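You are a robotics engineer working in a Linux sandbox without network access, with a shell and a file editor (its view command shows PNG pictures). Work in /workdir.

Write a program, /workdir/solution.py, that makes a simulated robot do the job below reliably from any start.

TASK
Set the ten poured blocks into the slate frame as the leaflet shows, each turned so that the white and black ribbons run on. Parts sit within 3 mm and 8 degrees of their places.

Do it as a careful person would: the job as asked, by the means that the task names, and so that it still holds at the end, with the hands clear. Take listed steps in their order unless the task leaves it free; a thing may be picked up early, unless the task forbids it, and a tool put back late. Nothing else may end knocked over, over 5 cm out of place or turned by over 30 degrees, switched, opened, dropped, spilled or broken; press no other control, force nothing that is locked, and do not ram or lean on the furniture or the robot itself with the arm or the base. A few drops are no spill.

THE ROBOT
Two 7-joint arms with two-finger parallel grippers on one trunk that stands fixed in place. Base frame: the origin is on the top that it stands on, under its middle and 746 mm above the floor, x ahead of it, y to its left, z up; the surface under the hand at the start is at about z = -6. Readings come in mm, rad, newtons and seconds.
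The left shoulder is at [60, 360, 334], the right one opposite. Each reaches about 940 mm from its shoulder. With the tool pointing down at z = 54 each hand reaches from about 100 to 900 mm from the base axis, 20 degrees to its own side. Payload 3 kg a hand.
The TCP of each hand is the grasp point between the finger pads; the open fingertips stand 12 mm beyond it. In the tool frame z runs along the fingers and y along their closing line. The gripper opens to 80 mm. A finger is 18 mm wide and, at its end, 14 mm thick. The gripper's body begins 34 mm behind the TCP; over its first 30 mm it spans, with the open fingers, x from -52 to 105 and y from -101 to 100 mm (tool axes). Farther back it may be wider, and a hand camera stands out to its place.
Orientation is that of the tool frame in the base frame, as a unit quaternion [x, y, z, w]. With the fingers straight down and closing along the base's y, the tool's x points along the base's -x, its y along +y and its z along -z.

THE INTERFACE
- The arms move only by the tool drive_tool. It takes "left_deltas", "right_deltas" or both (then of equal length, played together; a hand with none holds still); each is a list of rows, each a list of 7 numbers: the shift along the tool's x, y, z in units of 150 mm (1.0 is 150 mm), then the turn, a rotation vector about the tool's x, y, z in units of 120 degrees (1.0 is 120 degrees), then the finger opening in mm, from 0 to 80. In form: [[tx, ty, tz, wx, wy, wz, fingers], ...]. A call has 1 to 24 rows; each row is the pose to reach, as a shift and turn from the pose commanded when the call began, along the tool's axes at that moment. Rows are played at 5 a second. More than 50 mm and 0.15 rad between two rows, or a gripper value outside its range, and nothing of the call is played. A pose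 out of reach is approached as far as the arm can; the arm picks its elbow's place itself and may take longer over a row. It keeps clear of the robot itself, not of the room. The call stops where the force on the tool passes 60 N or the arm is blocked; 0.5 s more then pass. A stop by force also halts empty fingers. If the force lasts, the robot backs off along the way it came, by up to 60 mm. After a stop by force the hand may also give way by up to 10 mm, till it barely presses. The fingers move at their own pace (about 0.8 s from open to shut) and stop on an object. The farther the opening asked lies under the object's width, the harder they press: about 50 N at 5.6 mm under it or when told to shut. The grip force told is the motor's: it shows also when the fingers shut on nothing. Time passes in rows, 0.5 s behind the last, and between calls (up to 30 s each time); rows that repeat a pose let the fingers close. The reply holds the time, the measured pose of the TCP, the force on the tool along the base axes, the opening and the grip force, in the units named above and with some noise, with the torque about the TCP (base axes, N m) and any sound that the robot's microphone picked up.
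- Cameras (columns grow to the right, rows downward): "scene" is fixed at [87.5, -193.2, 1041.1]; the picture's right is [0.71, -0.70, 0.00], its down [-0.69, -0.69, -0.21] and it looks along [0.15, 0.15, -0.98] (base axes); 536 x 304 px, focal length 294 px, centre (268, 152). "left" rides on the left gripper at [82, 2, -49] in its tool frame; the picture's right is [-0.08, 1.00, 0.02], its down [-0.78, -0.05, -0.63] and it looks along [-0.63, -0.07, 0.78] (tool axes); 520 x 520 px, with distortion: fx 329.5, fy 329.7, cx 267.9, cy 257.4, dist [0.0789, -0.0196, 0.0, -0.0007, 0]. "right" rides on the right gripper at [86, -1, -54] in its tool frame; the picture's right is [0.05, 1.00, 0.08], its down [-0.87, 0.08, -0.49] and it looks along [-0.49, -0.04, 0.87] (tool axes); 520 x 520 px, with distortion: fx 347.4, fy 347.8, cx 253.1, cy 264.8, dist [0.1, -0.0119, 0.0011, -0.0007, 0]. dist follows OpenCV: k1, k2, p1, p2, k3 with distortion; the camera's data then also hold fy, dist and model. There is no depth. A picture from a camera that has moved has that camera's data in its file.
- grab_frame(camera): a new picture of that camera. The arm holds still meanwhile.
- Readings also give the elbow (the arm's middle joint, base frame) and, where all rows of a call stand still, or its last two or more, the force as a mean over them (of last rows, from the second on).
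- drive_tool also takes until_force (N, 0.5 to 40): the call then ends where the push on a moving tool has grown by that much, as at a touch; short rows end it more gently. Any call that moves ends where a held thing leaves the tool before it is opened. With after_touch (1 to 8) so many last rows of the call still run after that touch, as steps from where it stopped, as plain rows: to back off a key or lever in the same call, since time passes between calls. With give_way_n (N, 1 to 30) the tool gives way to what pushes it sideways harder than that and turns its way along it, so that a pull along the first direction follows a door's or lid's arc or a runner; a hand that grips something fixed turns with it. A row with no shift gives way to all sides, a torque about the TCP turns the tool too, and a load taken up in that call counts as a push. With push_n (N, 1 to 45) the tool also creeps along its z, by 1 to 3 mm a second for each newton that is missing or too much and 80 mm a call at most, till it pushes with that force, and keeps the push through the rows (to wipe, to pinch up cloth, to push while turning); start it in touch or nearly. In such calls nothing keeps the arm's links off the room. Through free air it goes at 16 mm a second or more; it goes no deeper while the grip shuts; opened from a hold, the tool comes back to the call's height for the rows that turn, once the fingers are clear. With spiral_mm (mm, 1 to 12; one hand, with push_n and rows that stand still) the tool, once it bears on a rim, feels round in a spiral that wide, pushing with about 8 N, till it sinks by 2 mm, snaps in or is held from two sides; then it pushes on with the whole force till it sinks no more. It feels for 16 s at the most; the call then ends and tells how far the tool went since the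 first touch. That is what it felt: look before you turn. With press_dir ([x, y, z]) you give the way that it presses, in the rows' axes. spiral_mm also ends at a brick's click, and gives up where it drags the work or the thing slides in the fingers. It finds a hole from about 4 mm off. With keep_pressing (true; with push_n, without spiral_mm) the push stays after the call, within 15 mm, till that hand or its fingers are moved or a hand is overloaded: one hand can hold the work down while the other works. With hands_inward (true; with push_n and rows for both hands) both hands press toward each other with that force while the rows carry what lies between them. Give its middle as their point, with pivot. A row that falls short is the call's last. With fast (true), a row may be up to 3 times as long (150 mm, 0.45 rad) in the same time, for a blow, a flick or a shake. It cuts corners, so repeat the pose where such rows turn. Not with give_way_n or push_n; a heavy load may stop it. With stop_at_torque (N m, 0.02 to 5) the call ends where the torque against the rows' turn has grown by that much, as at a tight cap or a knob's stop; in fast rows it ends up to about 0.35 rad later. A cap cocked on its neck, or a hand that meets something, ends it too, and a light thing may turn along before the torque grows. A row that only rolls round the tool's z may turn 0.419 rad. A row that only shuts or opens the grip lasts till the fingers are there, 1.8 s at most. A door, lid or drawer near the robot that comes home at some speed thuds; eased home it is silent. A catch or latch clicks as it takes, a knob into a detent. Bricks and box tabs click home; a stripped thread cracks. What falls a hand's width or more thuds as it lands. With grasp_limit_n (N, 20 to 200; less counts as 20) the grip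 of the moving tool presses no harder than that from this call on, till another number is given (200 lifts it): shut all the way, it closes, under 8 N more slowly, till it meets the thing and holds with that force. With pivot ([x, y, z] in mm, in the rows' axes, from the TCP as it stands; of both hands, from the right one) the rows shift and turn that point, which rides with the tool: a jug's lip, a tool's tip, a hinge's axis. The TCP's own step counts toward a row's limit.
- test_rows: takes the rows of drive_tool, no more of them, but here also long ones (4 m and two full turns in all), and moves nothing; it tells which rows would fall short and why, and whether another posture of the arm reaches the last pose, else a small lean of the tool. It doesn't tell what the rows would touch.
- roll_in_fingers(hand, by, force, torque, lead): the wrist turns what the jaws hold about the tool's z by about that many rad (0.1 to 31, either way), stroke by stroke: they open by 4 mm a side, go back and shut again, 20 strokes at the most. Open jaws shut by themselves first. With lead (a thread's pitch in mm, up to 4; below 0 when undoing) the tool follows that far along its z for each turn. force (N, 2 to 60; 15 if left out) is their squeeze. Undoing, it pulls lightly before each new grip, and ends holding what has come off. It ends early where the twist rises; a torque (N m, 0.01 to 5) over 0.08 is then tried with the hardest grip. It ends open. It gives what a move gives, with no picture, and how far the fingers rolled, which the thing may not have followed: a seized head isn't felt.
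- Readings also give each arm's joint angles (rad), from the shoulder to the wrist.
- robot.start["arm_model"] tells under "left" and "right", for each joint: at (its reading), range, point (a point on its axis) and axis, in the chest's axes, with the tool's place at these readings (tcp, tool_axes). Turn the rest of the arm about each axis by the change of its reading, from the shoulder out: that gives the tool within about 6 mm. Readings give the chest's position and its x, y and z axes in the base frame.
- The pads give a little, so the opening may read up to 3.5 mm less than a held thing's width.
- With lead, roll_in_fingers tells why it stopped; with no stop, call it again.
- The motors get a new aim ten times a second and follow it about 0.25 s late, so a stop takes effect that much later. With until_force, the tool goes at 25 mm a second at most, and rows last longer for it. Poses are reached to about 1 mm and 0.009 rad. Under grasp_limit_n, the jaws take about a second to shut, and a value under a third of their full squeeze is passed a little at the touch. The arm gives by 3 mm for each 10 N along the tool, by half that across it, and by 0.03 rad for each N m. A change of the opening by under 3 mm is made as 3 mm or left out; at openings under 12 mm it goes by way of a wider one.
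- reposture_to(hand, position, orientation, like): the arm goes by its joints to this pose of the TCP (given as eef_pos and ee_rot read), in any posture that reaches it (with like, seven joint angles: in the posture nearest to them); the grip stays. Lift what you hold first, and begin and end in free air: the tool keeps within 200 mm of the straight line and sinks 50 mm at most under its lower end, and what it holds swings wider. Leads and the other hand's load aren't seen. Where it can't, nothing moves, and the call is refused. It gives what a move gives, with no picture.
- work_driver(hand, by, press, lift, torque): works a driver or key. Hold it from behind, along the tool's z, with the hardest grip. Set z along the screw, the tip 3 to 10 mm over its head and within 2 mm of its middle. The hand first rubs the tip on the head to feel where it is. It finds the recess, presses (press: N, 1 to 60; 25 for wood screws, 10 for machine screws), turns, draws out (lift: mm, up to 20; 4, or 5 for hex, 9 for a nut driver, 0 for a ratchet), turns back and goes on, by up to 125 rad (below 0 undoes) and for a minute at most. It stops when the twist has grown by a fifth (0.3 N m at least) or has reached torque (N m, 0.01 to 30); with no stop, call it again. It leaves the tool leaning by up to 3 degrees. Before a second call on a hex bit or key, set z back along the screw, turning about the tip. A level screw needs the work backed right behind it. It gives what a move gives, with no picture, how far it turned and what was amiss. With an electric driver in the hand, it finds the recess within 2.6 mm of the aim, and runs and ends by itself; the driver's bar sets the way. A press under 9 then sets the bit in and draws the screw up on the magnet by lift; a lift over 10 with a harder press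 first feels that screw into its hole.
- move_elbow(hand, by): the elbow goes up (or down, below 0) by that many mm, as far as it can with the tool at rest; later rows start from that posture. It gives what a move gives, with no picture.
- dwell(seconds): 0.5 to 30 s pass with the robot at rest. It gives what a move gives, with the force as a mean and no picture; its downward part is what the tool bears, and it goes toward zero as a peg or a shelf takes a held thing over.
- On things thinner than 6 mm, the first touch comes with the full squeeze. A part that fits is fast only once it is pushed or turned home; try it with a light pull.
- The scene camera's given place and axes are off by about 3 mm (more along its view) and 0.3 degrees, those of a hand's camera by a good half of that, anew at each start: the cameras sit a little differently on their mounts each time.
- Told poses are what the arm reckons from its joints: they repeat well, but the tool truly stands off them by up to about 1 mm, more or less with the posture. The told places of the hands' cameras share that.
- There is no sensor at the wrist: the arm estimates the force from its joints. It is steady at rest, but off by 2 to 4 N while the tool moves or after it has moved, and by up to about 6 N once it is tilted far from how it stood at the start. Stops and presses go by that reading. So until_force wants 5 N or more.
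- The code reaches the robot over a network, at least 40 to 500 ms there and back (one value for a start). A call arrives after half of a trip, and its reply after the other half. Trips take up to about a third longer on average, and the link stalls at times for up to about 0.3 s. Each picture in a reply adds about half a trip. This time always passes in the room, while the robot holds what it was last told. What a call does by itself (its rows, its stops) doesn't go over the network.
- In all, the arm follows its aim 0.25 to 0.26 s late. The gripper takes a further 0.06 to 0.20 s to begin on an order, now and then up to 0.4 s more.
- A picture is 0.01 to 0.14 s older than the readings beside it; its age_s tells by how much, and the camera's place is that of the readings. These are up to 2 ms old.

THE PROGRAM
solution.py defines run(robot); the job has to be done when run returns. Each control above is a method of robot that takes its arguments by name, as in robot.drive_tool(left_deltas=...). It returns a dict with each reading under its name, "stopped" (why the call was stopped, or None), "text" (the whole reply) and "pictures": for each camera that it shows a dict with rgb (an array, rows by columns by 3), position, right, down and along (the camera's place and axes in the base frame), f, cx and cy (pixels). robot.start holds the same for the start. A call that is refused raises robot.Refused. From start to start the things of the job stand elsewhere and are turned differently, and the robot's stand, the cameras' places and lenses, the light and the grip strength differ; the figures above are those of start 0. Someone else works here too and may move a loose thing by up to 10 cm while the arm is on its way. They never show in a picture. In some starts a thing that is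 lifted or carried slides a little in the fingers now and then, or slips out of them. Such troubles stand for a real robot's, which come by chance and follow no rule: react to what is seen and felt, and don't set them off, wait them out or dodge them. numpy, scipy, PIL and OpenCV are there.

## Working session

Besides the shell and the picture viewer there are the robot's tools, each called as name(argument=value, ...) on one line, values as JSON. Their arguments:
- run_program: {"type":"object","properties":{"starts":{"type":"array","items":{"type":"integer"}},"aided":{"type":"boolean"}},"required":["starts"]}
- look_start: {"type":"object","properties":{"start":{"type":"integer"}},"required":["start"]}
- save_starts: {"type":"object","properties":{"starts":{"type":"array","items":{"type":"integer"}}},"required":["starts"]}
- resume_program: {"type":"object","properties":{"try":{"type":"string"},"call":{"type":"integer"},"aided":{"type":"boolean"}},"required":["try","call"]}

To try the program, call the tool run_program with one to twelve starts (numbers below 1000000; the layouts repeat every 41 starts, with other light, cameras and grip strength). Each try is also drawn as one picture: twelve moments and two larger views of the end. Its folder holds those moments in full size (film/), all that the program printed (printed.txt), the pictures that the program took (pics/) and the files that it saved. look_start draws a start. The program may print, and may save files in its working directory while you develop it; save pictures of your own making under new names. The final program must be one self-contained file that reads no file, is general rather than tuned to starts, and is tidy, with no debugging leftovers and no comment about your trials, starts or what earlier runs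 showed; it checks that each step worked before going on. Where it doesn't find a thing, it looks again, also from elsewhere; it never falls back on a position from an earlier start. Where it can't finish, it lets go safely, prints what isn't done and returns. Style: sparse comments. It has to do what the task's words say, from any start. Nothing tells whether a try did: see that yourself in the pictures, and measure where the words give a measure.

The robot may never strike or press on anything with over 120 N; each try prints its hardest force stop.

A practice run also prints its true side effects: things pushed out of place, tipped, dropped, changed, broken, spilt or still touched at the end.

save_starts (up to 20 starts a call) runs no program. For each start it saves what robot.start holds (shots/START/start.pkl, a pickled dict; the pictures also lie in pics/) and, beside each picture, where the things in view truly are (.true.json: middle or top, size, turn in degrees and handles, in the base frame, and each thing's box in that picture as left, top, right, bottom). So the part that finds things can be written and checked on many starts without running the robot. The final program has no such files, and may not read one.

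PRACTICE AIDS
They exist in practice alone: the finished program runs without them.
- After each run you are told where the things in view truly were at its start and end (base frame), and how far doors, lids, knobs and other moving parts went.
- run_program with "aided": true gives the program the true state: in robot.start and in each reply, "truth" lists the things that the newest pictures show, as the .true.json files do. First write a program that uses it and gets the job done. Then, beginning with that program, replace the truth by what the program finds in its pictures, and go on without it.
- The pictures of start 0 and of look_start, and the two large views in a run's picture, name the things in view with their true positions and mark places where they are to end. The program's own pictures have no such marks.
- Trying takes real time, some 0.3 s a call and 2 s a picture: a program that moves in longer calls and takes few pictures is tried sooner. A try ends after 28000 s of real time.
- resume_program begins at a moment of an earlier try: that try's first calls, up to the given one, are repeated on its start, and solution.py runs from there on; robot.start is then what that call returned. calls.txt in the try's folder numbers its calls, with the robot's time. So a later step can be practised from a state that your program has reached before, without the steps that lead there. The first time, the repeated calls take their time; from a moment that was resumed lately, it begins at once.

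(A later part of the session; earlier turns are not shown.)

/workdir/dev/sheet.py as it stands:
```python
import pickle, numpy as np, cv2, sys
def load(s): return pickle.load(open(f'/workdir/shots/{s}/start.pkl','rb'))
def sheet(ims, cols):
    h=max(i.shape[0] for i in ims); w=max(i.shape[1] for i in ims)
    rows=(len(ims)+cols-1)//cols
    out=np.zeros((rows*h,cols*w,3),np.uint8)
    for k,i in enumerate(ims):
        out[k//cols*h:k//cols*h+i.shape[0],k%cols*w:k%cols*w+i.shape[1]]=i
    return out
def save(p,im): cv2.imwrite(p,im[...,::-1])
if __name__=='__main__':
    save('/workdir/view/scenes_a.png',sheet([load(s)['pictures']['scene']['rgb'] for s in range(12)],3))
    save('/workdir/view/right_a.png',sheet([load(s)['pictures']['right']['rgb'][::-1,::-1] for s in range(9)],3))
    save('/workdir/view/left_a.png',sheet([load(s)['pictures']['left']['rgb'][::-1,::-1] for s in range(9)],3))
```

View /workdir/view/scenes_b.png

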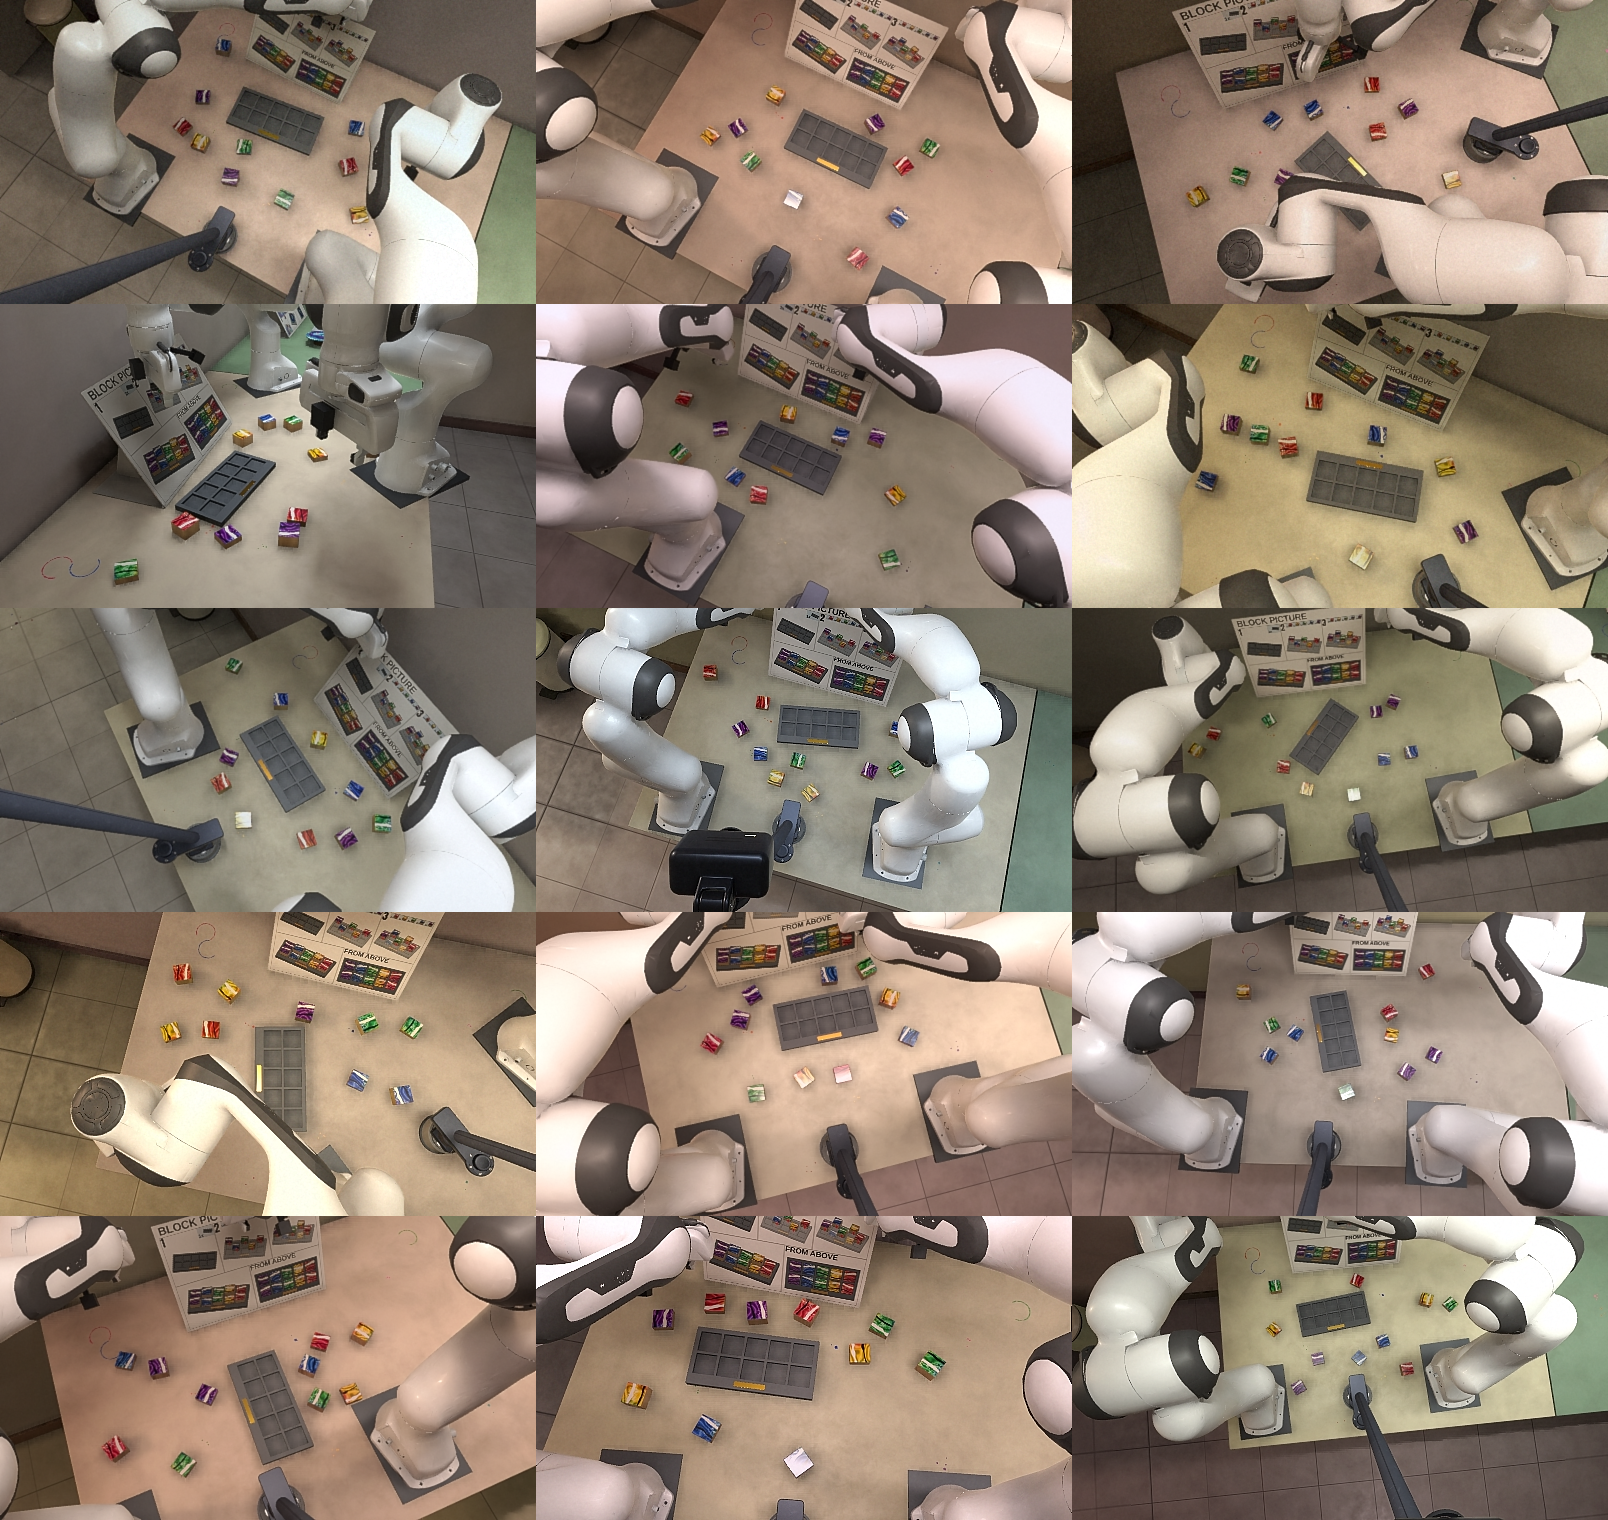

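View /workdir/view/scenes_c.png

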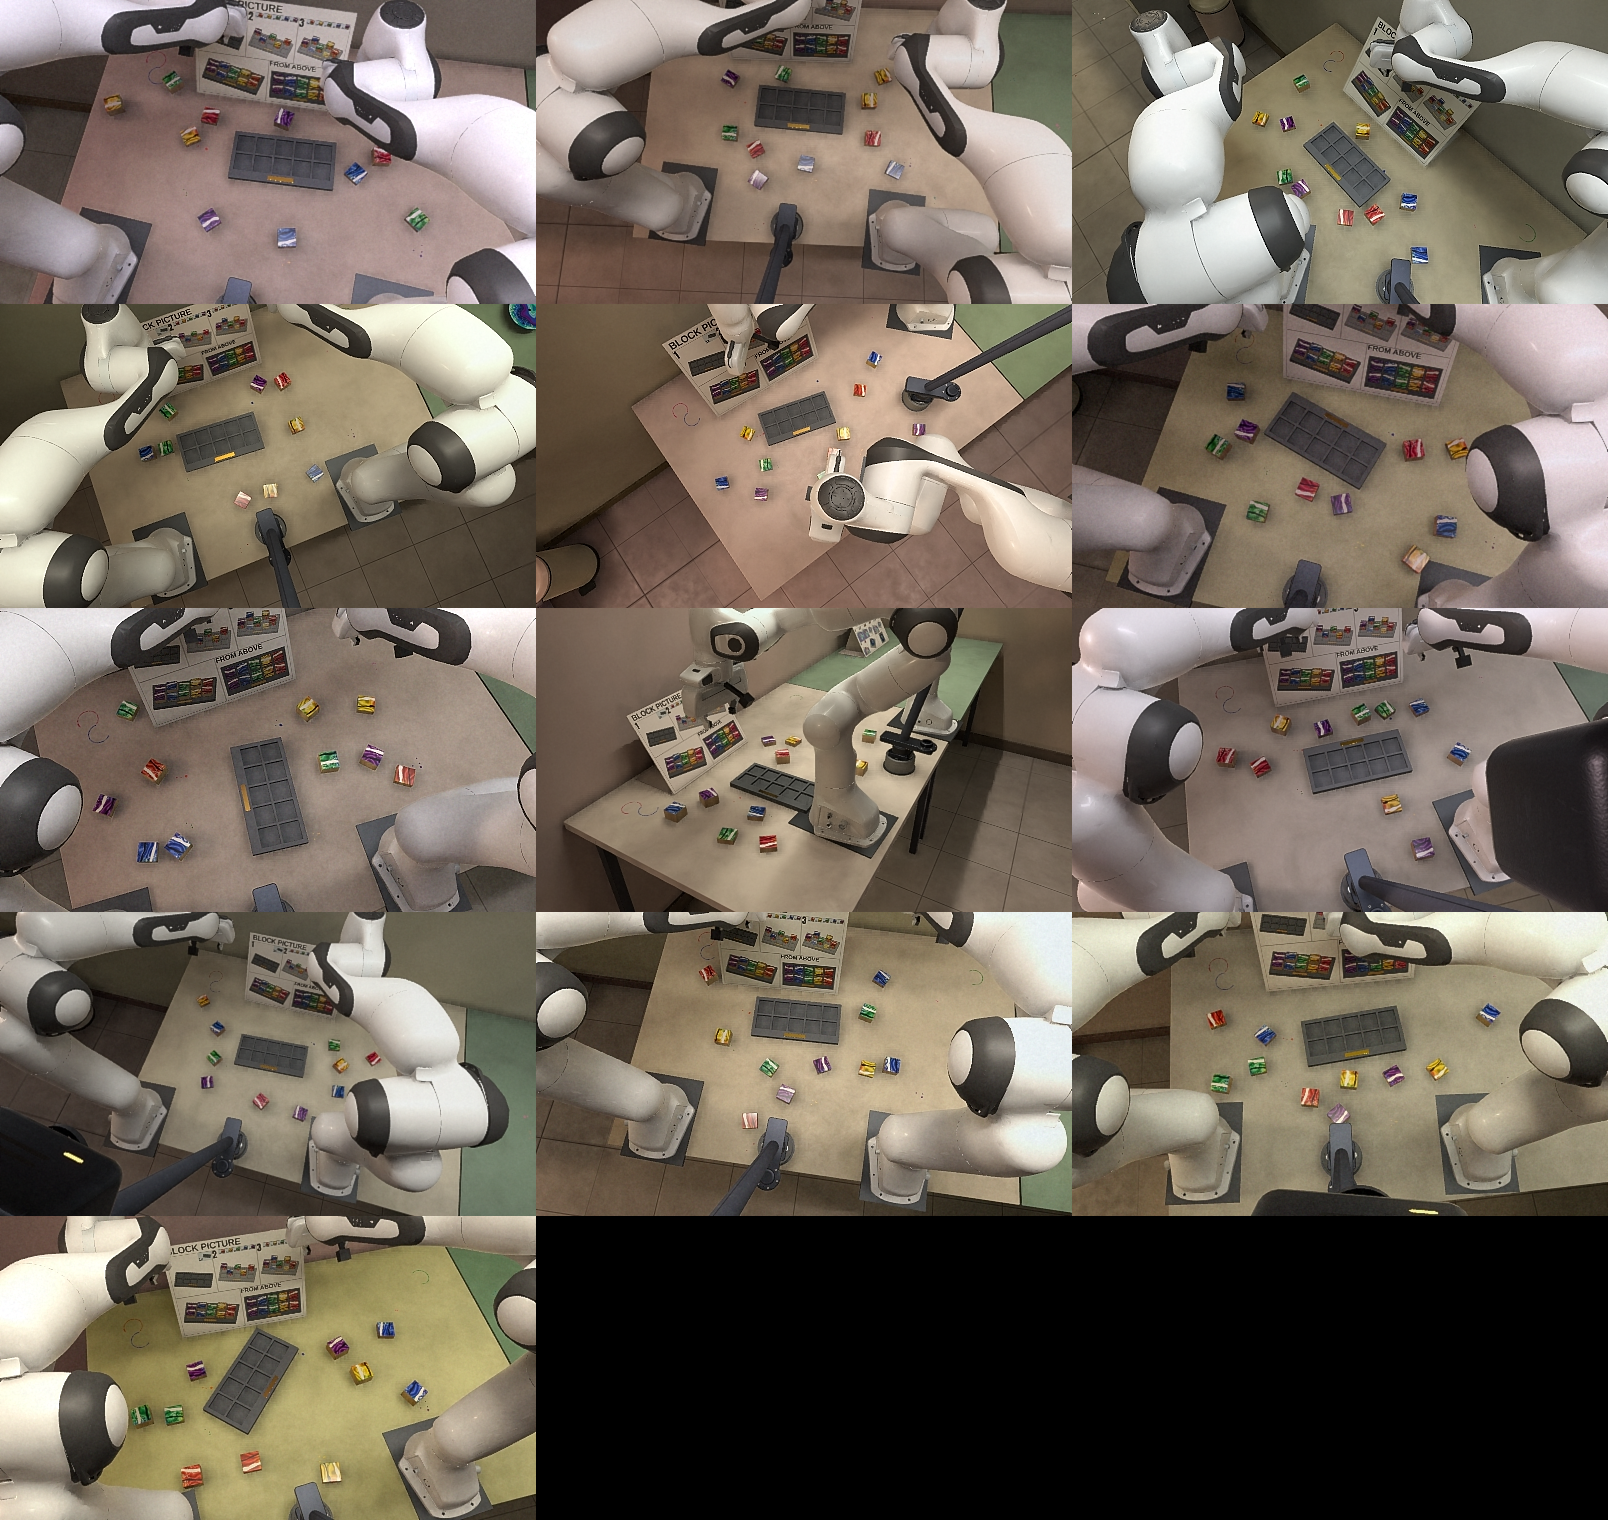

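```bash
cd /workdir; cat > dev/base.py <<'E'
import time, pickle
import numpy as np
from scipy.spatial.transform import Rotation as Rot

def down(yaw, lean=0.0):
    return Rot.from_euler('z', yaw).as_matrix() @ np.diag([-1.0, 1, -1]) @ Rot.from_euler('y', lean).as_matrix()

class A:
    def __init__(s, robot):
        s.r = robot; s.last = robot.start; s.op = {'left': 80, 'right': 80}; s.n = 0
    def pose(s, h):
        return np.array(s.last[h+'_eef_pos'], float), Rot.from_quat(s.last[h+'_ee_rot']).as_matrix()
    def rows(s, h, p, R, op=None, step=45, n=None):
        p0, R0 = s.pose(h)
        d = R0.T @ (np.array(p, float) - p0); w = Rot.from_matrix(R0.T @ R).as_rotvec()
        n = n or int(max(1, np.ceil(np.linalg.norm(d)/step), np.ceil(np.linalg.norm(w)/0.14)))
        if op is None: op = s.op[h]
        return [list(map(float, list(d*k/n/150) + list(w*k/n/np.radians(120)) + [op])) for k in range(1, n+1)]
    def go(s, h, p, R, op=None, step=45, **kw):
        if op is not None: s.op[h] = op
        while True:
            rows = s.rows(h, p, R, op, step)
            t = time.time()
            s.last = s.r.drive_tool(**{h+'_deltas': rows[:24]}, **kw)
            if len(rows) <= 24 or s.last['stopped']: break
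        q, Q = s.pose(h)
        print(h, 'go', np.round(p, 1), '->', q, 'ang err %.4f' % Rot.from_matrix(Q.T @ R).magnitude(), s.last['stopped'], list(s.last['pictures']), 't', s.last['t'], 'wall %.1f' % (time.time()-t), s.last[h+'_joint angles'])
        return s.last
    def test(s, h, p, R):
        return s.r.test_rows(**{h+'_deltas': s.rows(h, p, R, n=1)})
    def shot(s, cam, name):
        r = s.r.grab_frame(camera=cam)
        pickle.dump(r, open(f'{name}.pkl', 'wb'))
        return r
E
cat > dev/p1.py <<'E'
def run(robot):
    a = A(robot)
    print(robot.start.keys()); print([m for m in dir(robot) if not m.startswith('_')])
    print(robot.start.get('truth'))
    r = a.go('right', [400, -400, 300], down(0)); print(r['text']); print(r.keys())
    a.go('left', [300, 10, 300], down(0))
    r = a.shot('left', 'a'); print(r['text']); print(r.keys())
    a.go('left', [400, 10, 150], down(0)); a.shot('left', 'b')
    a.go('left', [390, 10, 70], down(0)); a.shot('left', 'c')
    a.go('left', [400, -130, 200], down(0, -0.3)); a.shot('left', 'd')
    a.go('left', [400, 60, 200], down(0, -0.3)); a.shot('left', 'e')
    a.go('left', [300, 10, 200], down(0))
    for p in ([100, 0, 20], [50, 0, 20], [0, 0, 20], [175, 262, 20], [86, -169, 20], [600, -500, 20]):
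        for y in (0, 1.57, -1.57):
            t = time.time(); r = a.test('left', p, down(y)); print(p, y, r if p[0] == 100 and y == 0 else r['text'], time.time()-t)
    a.shot('scene', 'f')
E
cat dev/base.py dev/p1.py > solution.py
```

```text
(no output)
```

run_program(starts=[0], aided=true)

```text
start 0: the program ran to its end; ended at 17 s after 31 calls; force stops 0; side effects: none; picture: runs/004_start0/film.png
truly, at the start (base frame, mm): slate frame middle [359.0, 7.0, 2.0], turned -96.0 degrees; low purple block middle [353.0, 318.0, 2.0], turned -106.0 degrees; tall purple block middle [86.0, -169.0, 9.0], turned 106.0 degrees; tall blue block middle [495.0, 5.0, 9.0], turned -135.0 degrees; low blue block middle [237.0, -7.0, 2.0], turned 143.0 degrees; low green block middle [241.0, 128.0, 2.0], turned 9.0 degrees; tall green block middle [449.0, 333.0, 9.0], turned -112.0 degrees; tall yellow block middle [174.0, -270.0, 9.0], turned -21.0 degrees; low yellow block middle [413.0, -225.0, 2.0], turned -139.0 degrees; low red block middle [145.0, -51.0, 2.0], turned -16.0 degrees; tall red block middle [175.0, 262.0, 9.0], turned 53.0 degrees; leaflet middle [640.0, -27.0, 132.0], turned -95.0 degrees
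truly, at the end (base frame, mm): slate frame middle [359.0, 7.0, 2.0], turned -96.0 degrees; tall purple block middle [86.0, -169.0, 9.0], turned 106.0 degrees; tall blue block middle [495.0, 5.0, 9.0], turned -135.0 degrees; low blue block middle [237.0, -7.0, 2.0], turned 143.0 degrees; tall green block middle [449.0, 333.0, 9.0], turned -112.0 degrees; tall yellow block middle [174.0, -270.0, 9.0], turned -21.0 degrees; low yellow block middle [413.0, -225.0, 2.0], turned -139.0 degrees; low red block middle [145.0, -51.0, 2.0], turned -16.0 degrees; leaflet middle [640.0, -27.0, 132.0], turned -95.0 degrees
 1 (row 1: the arm would meet the robot's body; short by 136.0 mm and 0.0 rad; no clear posture reaches the last pose from here) 0.29808640480041504
[0, 0, 20] 1.57 left hand would fall short: row 1 (row 1: the arm would meet the robot's body; short by 138.0 mm and 0.628 rad; no clear posture reaches the last pose from here) 0.2004413604736328
[0, 0, 20] -1.57 left hand would fall short: row 1 (row 1: the arm would meet the robot's body; short by 105.0 mm and 0.471 rad; no clear posture reaches the last pose from here) 0.21399831771850586
[175, 262, 20] 0 left hand would fall short: row 1 (row 1: joint 4 at its end (1 is at the shoulder); short by 127.0 mm and 0.0 rad; no clear posture reaches the last pose from here) 0.1753406524658203
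[175, 262, 20] 1.57 left hand would fall short: row 1 (row 1: joint 4 at its end (1 is at the shoulder); short by 127.0 mm and 0.593 rad; no clear posture reaches the last pose from here; it does with the tool turned by [0.367, 0.367, 0.0] rad about the base axes) 0.18976140022277832
[175, 262, 20] -1.57 left hand would fall short: row 1 (row 1: joint 4 at its end (1 is at the shoulder); short by 128.0 mm and 0.611 rad; no clear posture reaches the last pose from here; it does with the tool turned by [0.367, 0.367, 0.0] rad about the base axes) 0.1977245807647705
[86, -169, 20] 0 left hand would fall short: row 1 (row 1: the arm would meet the robot's body; short by 21.0 mm and 0.0 rad; no clear posture reaches the last pose from here; it does with the tool turned by [-0.262, 0.0, 0.0] rad about the base axes) 0.19481372833251953
[86, -169, 20] 1.57 left hand would fall short: row 1 (row 1: the arm would meet the robot's body; short by 77.0 mm and 0.349 rad; no clear posture reaches the last pose from here; it does with the tool turned by [-0.262, 0.0, 0.0] rad about the base axes) 0.20775341987609863
[86, -169, 20] -1.57 every row is in reach 0.09405207633972168
[600, -500, 20] 0 left hand would fall short: row 1 (row 1: the arm is stretched; short by 224.0 mm and 0.0 rad; no clear posture reaches the last pose from here) 0.2573113441467285
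[600, -500, 20] 1.57 left hand would fall short: row 1 (row 1: the arm would meet the other arm; short by 230.0 mm and 0.593 rad; no clear posture reaches the last pose from here) 0.25855374336242676
[600, -500, 20] -1.57 left hand would fall short: row 1 (row 1: the arm is stretched; short by 221.0 mm and 0.576 rad; no clear posture reaches the last pose from here) 0.25647735595703125
```

```bash
cd /workdir; ls -R runs/004_start0 | head -80; cut -c1-700 runs/004_start0/printed.txt | head -90; cat runs/004_start0/calls.txt | head -20 | cut -c1-200
```

```text
runs/004_start0:
a.pkl
b.pkl
c.pkl
calls.txt
d.pkl
e.pkl
f.pkl
film
film.png
pics
printed.txt
solution.py

runs/004_start0/film:
00_0s.png
01_0s.png
02_6s.png
03_6s.png
04_11s.png
05_11s.png
06_16s.png
07_16s.png
08_17s.png
09_17s.png
10_17s.png
11_17s.png

runs/004_start0/pics:
000_left.json
000_left.png
000_right.json
000_right.png
000_scene.json
000_scene.png
004_left.json
004_left.png
006_left.json
006_left.png
008_left.json
008_left.png
010_left.json
010_left.png
013_left.json
013_left.png
034_scene.json
034_scene.png
dict_keys(['stopped', 'text', 't', 'left_eef_pos', 'left_ee_rot', 'left_contact_force', 'left_moment', 'left_opening', 'left_finger_force', 'left_joint angles', 'left_elbow', 'right_eef_pos', 'right_ee_rot', 'right_contact_force', 'right_moment', 'right_opening', 'right_finger_force', 'right_joint angles', 'right_elbow', 'chest position', 'chest axes', 'truth', 'pictures', 'arm_model'])
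['Refused', 'start']
[{'name': 'slate frame', 'centre': [359.0, 7.0, 2.0], 'size': [267.0, 129.0, 18.0], 'yaw': -96.0, 'tilt': 0, 'foot_top_z': [-6.0, 11.0]}, {'name': 'low purple block', 'centre': [353.0, 318.0, 2.0], 'size': [43.0, 43.0, 17.0], 'yaw': -106.0, 'tilt': 0, 'foot_top_z': [-6.0, 10.0]}, {'name': 'tall purple block', 'centre': [86.0, -169.0, 9.0], 'size': [43.0, 43.0, 31.0], 'yaw': 106.0, 'tilt': 0, 'foot_top_z': [-6.0, 24.0]}, {'name': 'tall blue block', 'centre': [495.0, 5.0, 9.0], 'size': [43.0, 43.0, 31.0], 'yaw': -135.0, 'tilt': 0, 'foot_top_z': [-6.0, 24.0]}, {'name': 'low blue block', 'centre': [237.0, -7.0, 2.0], 'size': [43.0, 43.0, 17.0], 'yaw': 143.0, 'tilt': 0, 'foot_top_z': [-6.0, 10.0]
right go [ 400 -400  300] -> [ 400.8 -400.7  300.4] ang err 0.0000 None [] t 2.8 wall 1.5 [-0.002, -0.618, -0.115, 2.74, -0.079, 1.018, -0.054]
t: 2.8
left_eef_pos: [460.7, 271.8, 291.6]
left_ee_rot: [0.0, 1.0, 0.0, 0.001]
left_contact_force: [-1.8, -1.2, -0.8]
left_moment: [0.08, -0.26, 0.05]
left_opening: 80.0
left_finger_force: 0.1
left_joint angles: [0.0, -0.375, 0.213, 2.569, 0.096, 0.942, 0.143]
left_elbow: [19.0, 342.9, 658.0]
right_eef_pos: [400.8, -400.7, 300.4]
right_ee_rot: [0.0, 1.0, 0.0, 0.0]
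right_contact_force: [0.0, 1.1, -0.2]
right_moment: [-0.12, 0.07, -0.02]
right_opening: 80.0
right_finger_force: 0.0
right_joint angles: [-0.002, -0.618, -0.115, 2.74, -0.079, 1.018, -0.054]
right_elbow: [-56.1, -368.9, 638.9]
right joints allow a turn about the tool's z of: [3.142, -4.538]
chest position: [0.2, 0.1, 334.0]
chest axes: [[1.0, 0.0, 0.0], [0.0, 1.0, 0.0], [0.0, 0.0, 1.0]]
dict_keys(['stopped', 'text', 't', 'left_eef_pos', 'left_ee_rot', 'left_contact_force', 'left_moment', 'left_opening', 'left_finger_force', 'left_joint angles', 'left_elbow', 'right_eef_pos', 'right_ee_rot', 'right_contact_force', 'right_moment', 'right_opening', 'right_finger_force', 'right_joint angles', 'right_elbow', "right joints allow a turn about the tool's z of", 'chest position', 'chest axes', 'truth', 'pictures'])
left go [300  10 300] -> [300.7   9.7 300.7] ang err 0.0020 None [] t 5.5 wall 1.3 [0.293, -0.417, 0.649, 2.505, 0.297, 0.997, 0.737]
taken
dict_keys(['stopped', 'text', 'taken', 'truth', 'pictures'])
left go [400  10 150] -> [399.8   9.9 149.9] ang err 0.0020 None [] t 7.3 wall 0.8 [0.136, 0.169, 0.648, 2.436, -0.187, 0.579, 0.934]
left go [390  10  70] -> [390.2  10.8  69.9] ang err 0.0020 None [] t 8.6 wall 0.6 [0.264, 0.379, 0.483, 2.435, -0.452, 0.403, 1.14]
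left go [ 400 -130  200] -> [ 400.5 -129.9  199.7] ang err 0.0022 None [] t 10.5 wall 0.9 [0.555, 0.29, 0.457, 2.126, -0.62, 0.681, 1.456]
left go [400  60 200] -> [398.6  58.6 200.4] ang err 0.0030 None [] t 13.0 wall 1.3 [0.38, -0.133, 0.365, 2.669, -0.4, 0.401, 1.098]
left go [300  10 200] -> [301.1  10.3 199.5] ang err 0.0085 None [] t 15.1 wall 1.0 [0.59, -0.155, 0.389, 2.621, 0.087, 0.67, 0.908]
[100, 0, 20] 0 {'stopped': None, 'text': "left hand would fall short: row 1 (row 1: the arm would meet the robot's body; short by 38.0 mm and 0.0 rad; no clear posture reaches the last pose from here; it does with the tool turned by [-0.367, 0.367, 0.0] rad about the base axes)", 'left hand would fall short': "row 1 (row 1: the arm would meet the robot's body; short by 38.0 mm and 0.0 rad; no clear posture reaches the last pose from here; it does with the tool turned by [-0.367, 0.367, 0.0] rad about the base axes)", 'truth': [{'name': 'slate frame', 'centre': [359.0, 7.0, 2.0], 'size': [267.0, 129.0, 18.0], 'yaw': -96.0, 'tilt': 0, 'foot_top_z': [-6.0, 11.0]}, {'name': 'low purple block', '
[100, 0, 20] 1.57 left hand would fall short: row 1 (row 1: the arm would meet the robot's body; short by 66.0 mm and 0.367 rad; no clear posture reaches the last pose from here) 0.1956789493560791
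[100, 0, 20] -1.57 left hand would fall short: row 1 (row 1: the arm would meet the robot's body; short by 44.0 mm and 0.244 rad; no clear posture reaches the last pose from here) 0.23018431663513184
[50, 0, 20] 0 left hand would fall short: row 1 (row 1: the arm would meet the robot's body; short by 87.0 mm and 0.0 rad; no clear posture reaches the last pose from here) 0.1920926570892334
[50, 0, 20] 1.57 left hand would fall short: row 1 (row 1: the arm would meet the robot's body; short by 103.0 mm and 0.524 rad; no clear posture reaches the last pose from here) 0.19606566429138184
[50, 0, 20] -1.57 left hand would fall short: row 1 (row 1: the arm would meet the robot's body; short by 80.0 mm and 0.401 rad; no clear posture reaches the last pose from here) 0.21785712242126465
[0, 0, 20] 0 left hand would fall short: row 1 (row 1: the arm would meet the robot's body; short by 136.0 mm and 0.0 rad; no clear posture reaches the last pose from here) 0.29808640480041504
[0, 0, 20] 1.57 left hand would fall short: row 1 (row 1: the arm would meet the robot's body; short by 138.0 mm and 0.628 rad; no clear posture reaches the last pose from here) 0.2004413604736328
[0, 0, 20] -1.57 left hand would fall short: row 1 (row 1: the arm would meet the robot's body; short by 105.0 mm and 0.471 rad; no clear posture reaches the last pose from here) 0.21399831771850586
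[175, 262, 20] 0 left hand would fall short: row 1 (row 1: joint 4 at its end (1 is at the shoulder); short by 127.0 mm and 0.0 rad; no clear posture reaches the last pose from here) 0.1753406524658203
[175, 262, 20] 1.57 left hand would fall short: row 1 (row 1: joint 4 at its end (1 is at the shoulder); short by 127.0 mm and 0.593 rad; no clear posture reaches the last pose from here; it does with the tool turned by [0.367, 0.367, 0.0] rad about the base axes) 0.18976140022277832
[175, 262, 20] -1.57 left hand would fall short: row 1 (row 1: joint 4 at its end (1 is at the shoulder); short by 128.0 mm and 0.611 rad; no clear posture reaches the last pose from here; it does with the tool turned by [0.367, 0.367, 0.0] rad about the base axes) 0.1977245807647705
[86, -169, 20] 0 left hand would fall short: row 1 (row 1: the arm would meet the robot's body; short by 21.0 mm and 0.0 rad; no clear posture reaches the last pose from here; it does with the tool turned by [-0.262, 0.0, 0.0] rad about the base axes) 0.19481372833251953
[86, -169, 20] 1.57 left hand would fall short: row 1 (row 1: the arm would meet the robot's body; short by 77.0 mm and 0.349 rad; no clear posture reaches the last pose from here; it does with the tool turned by [-0.262, 0.0, 0.0] rad about the base axes) 0.20775341987609863
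[86, -169, 20] -1.57 every row is in reach 0.09405207633972168
[600, -500, 20] 0 left hand would fall short: row 1 (row 1: the arm is stretched; short by 224.0 mm and 0.0 rad; no clear posture reaches the last pose from here) 0.2573113441467285
[600, -500, 20] 1.57 left hand would fall short: row 1 (row 1: the arm would meet the other arm; short by 230.0 mm and 0.593 rad; no clear posture reaches the last pose from here) 0.25855374336242676
[600, -500, 20] -1.57 left hand would fall short: row 1 (row 1: the arm is stretched; short by 221.0 mm and 0.576 rad; no clear posture reaches the last pose from here) 0.25647735595703125
1 2.8 s drive_tool
2 5.5 s drive_tool
3 5.6 s grab_frame
4 7.3 s drive_tool
5 7.4 s grab_frame
6 8.6 s drive_tool
7 8.7 s grab_frame
8 10.5 s drive_tool
9 10.6 s grab_frame
10 13.0 s drive_tool
11 13.1 s grab_frame
12 15.1 s drive_tool
13 15.2 s test_rows
14 15.3 s test_rows
15 15.4 s test_rows
16 15.5 s test_rows
17 15.6 s test_rows
18 15.7 s test_rows
19 15.8 s test_rows
20 15.9 s test_rows
```

```bash
cd /workdir; cat > dev/s3.py <<'E'
import sys; sys.path.insert(0,'dev')
from sheet import *
ims=[cv2.resize(pickle.load(open(f'runs/004_start0/{n}.pkl','rb'))['pictures']['left']['rgb'][::-1,::-1],None,fx=1.5,fy=1.5,interpolation=cv2.INTER_CUBIC) for n in 'bcde']
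save('view/t.png',sheet(ims,2))
E
python3 dev/s3.py
```

```text
(no output)
```

View /workdir/view/t.png

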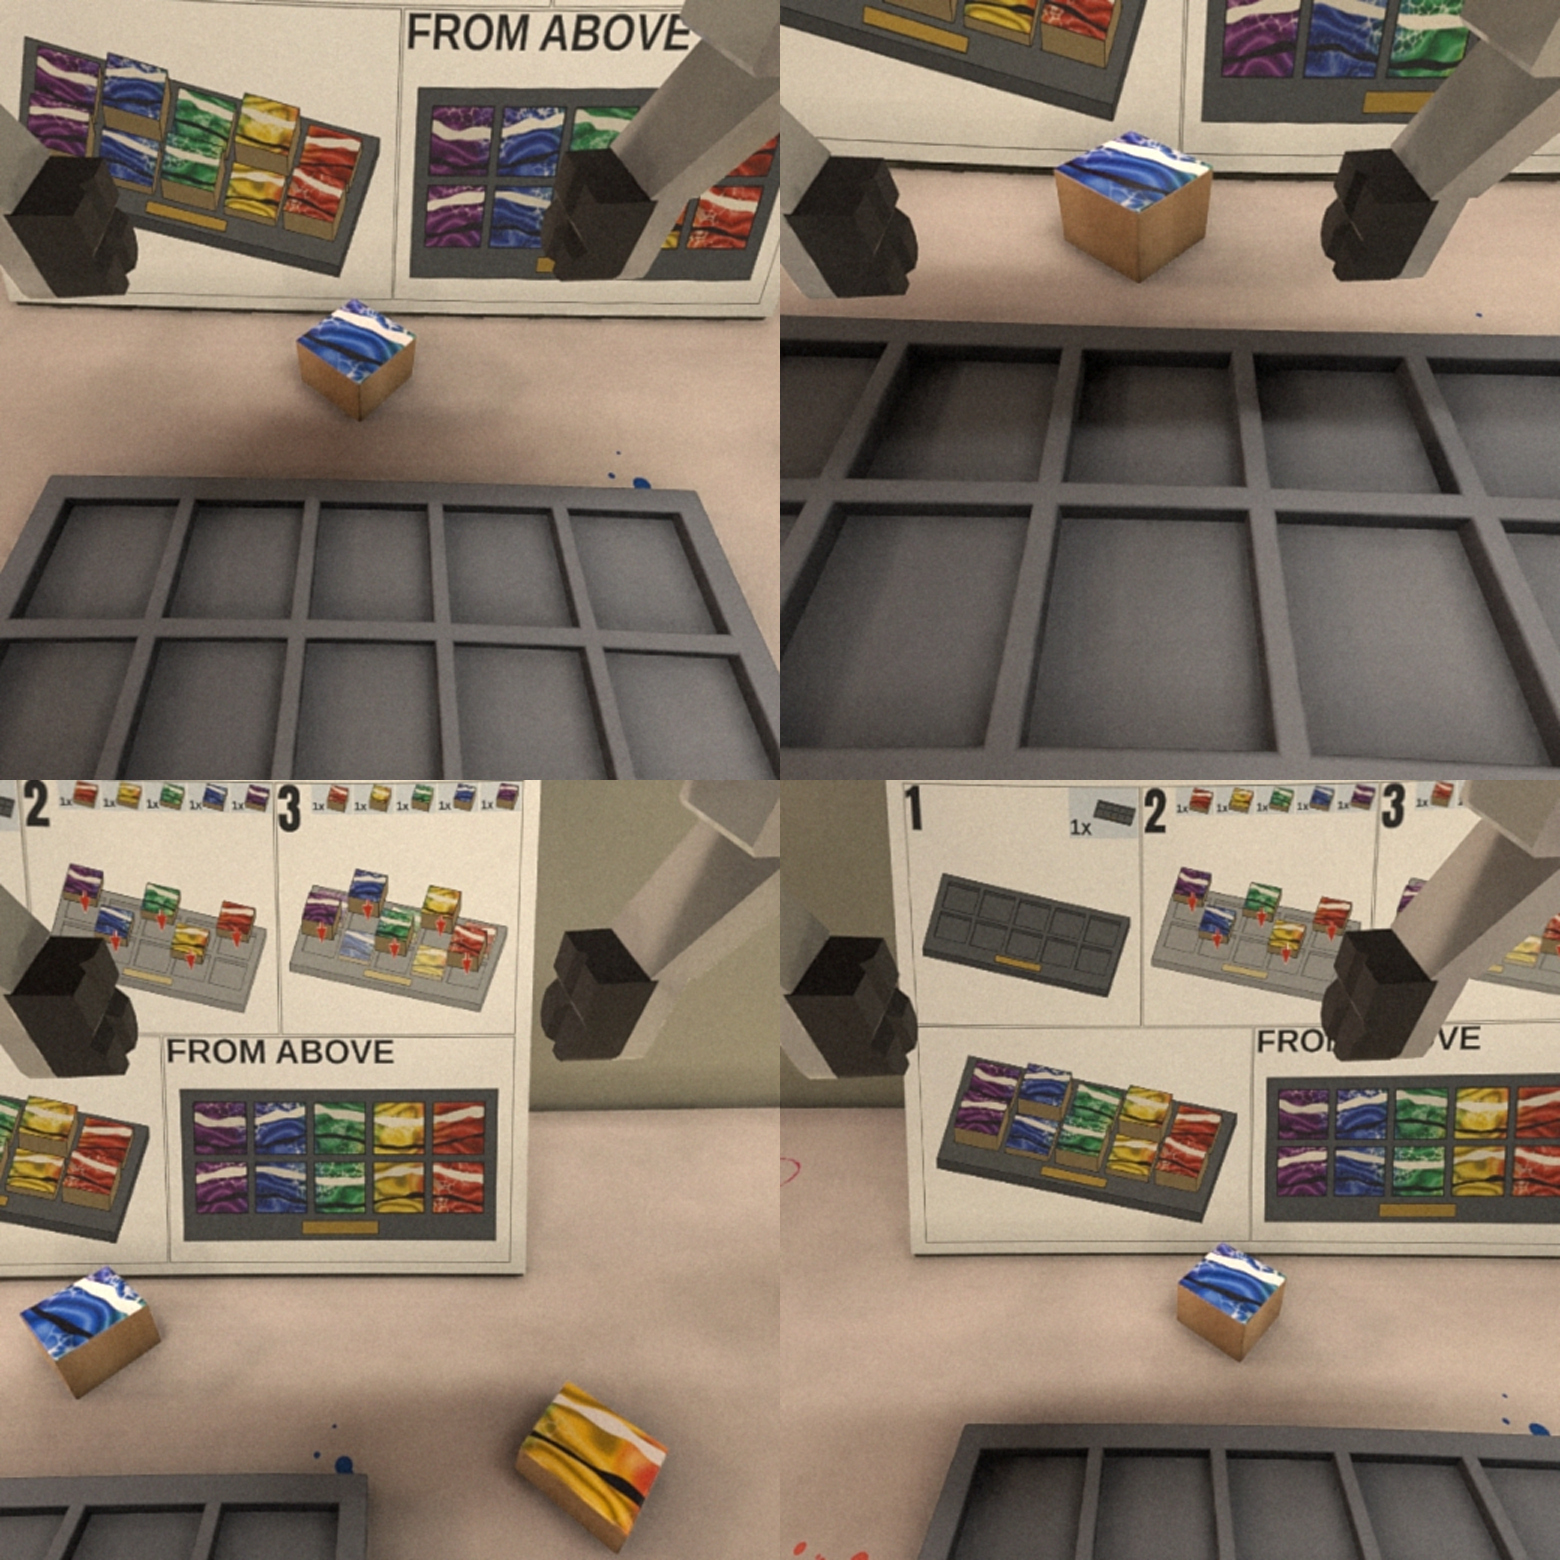

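View /workdir/runs/004_start0/film.png

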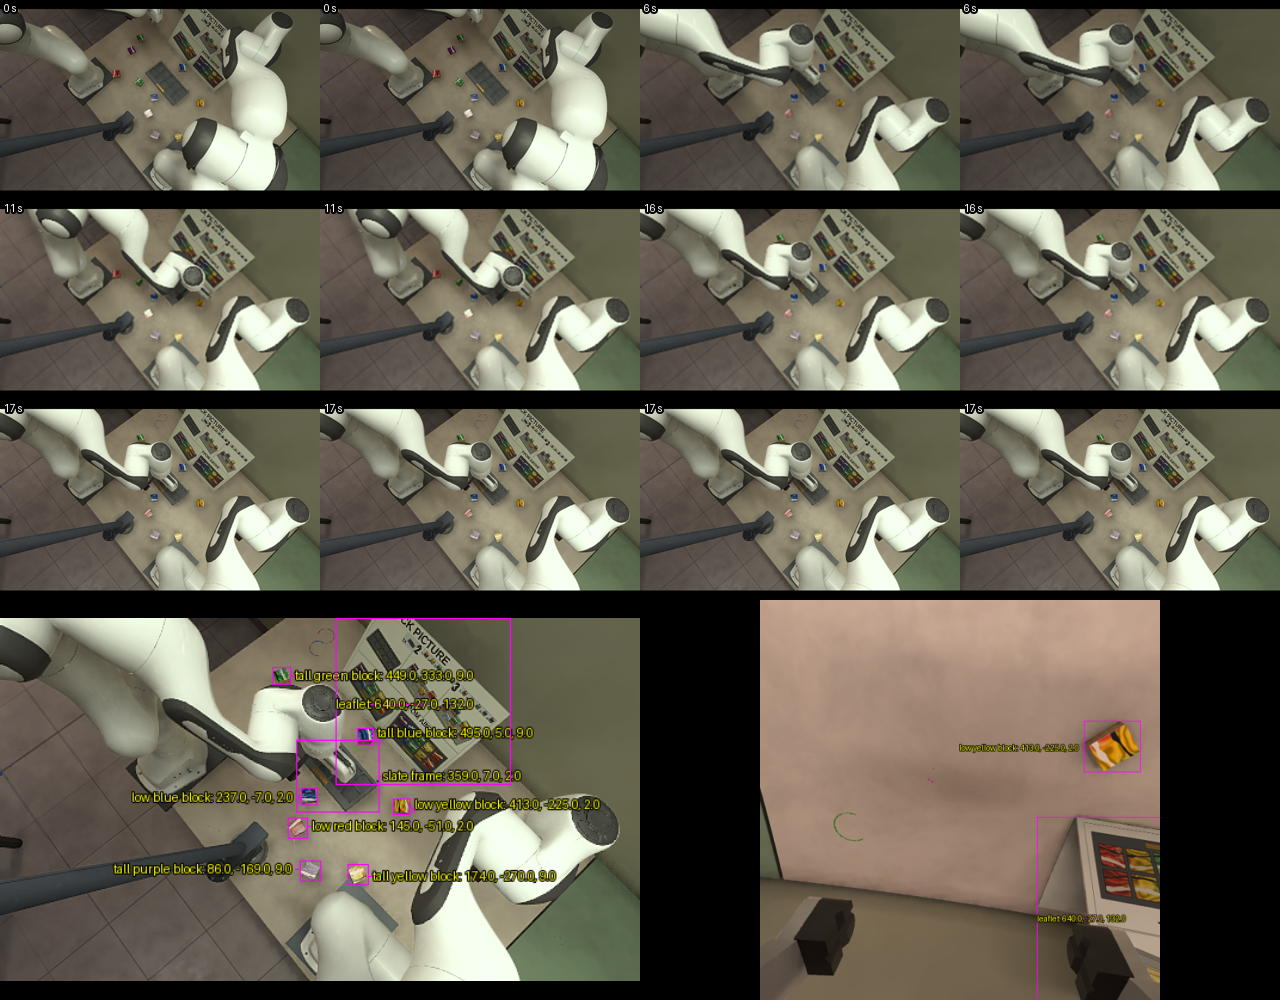

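```bash
cd /workdir; cat > dev/util.py <<'E'
import pickle, json, numpy as np, cv2
from sheet import *
def proj(c, P):
    P=np.asarray(P,float); d=P-c['position']
    z=d@c['along']; x=(d@c['right'])/z; y=(d@c['down'])/z
    if 'dist' in c:
        k1,k2,p1,p2,k3=c['dist']; r2=np.minimum(x*x+y*y,3); f=1+k1*r2+k2*r2**2+k3*r2**3
        x,y=x*f+2*p1*x*y+p2*(r2+2*x*x),y*f+p1*(r2+2*y*y)+2*p2*x*y
    u=np.stack([x*c['f']+c['cx'],y*c.get('fy',c['f'])+c['cy']],-1)
    u[z<1]=-1e4
    return u
def rect(c,o,ex,ey,w,h):
    j,i=np.meshgrid(np.arange(w),np.arange(h))
    P=np.asarray(o)+j[...,None]*np.asarray(ex)+i[...,None]*np.asarray(ey)
    u=proj(c,P).astype(np.float32)
    return cv2.remap(c['rgb'],u[...,0],u[...,1],cv2.INTER_CUBIC)
def truth(s):
    T={}
    for c in ['scene','left','right']:
        for t in json.load(open(f'/workdir/shots/{s}/pics/000_{c}.true.json'))['things']:
            T.setdefault(t['name'],t)
    return T
def leaf(c,L,W=400):
    a=np.radians(L['yaw']); ex=np.array([np.cos(a),np.sin(a),0]); ey=np.array([-np.sin(a),np.cos(a),0])
    w,d,h=L['size']; C=np.array(L['centre'])
    bl=C-ex*w/2-ey*d/2-[0,0,h/2-2]; up=ey*(d-3)+[0,0,h-2]
    H=int(W*np.linalg.norm(up)/w)
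    return rect(c,bl+up,ex*w/W,-up/H,W,H)
E
cat > dev/s4.py <<'E'
import sys; sys.path.insert(0,'dev')
from util import *
ims=[]
for s in range(40):
    d=load(s);T=truth(s)
    c=[leaf(d['pictures'][k],T['leaflet'],320) for k in ('left','right')]
    m=c[0].copy(); k=(c[1].sum(2)>m.sum(2)*0)&(c[1].sum(2)>0); m[k]=c[1][k]
    sc=leaf(d['pictures']['scene'],T['leaflet'],320); k=m.sum(2)==0; m[k]=sc[k]
    m=np.clip(m*(200/np.percentile(m,90)),0,255).astype(np.uint8)
    cv2.putText(m,str(s),(5,20),0,0.7,(255,0,0),2)
    ims.append(m)
save('view/t.png',sheet(ims,6))
E
python3 dev/s4.py
```

```text
(no output)
```

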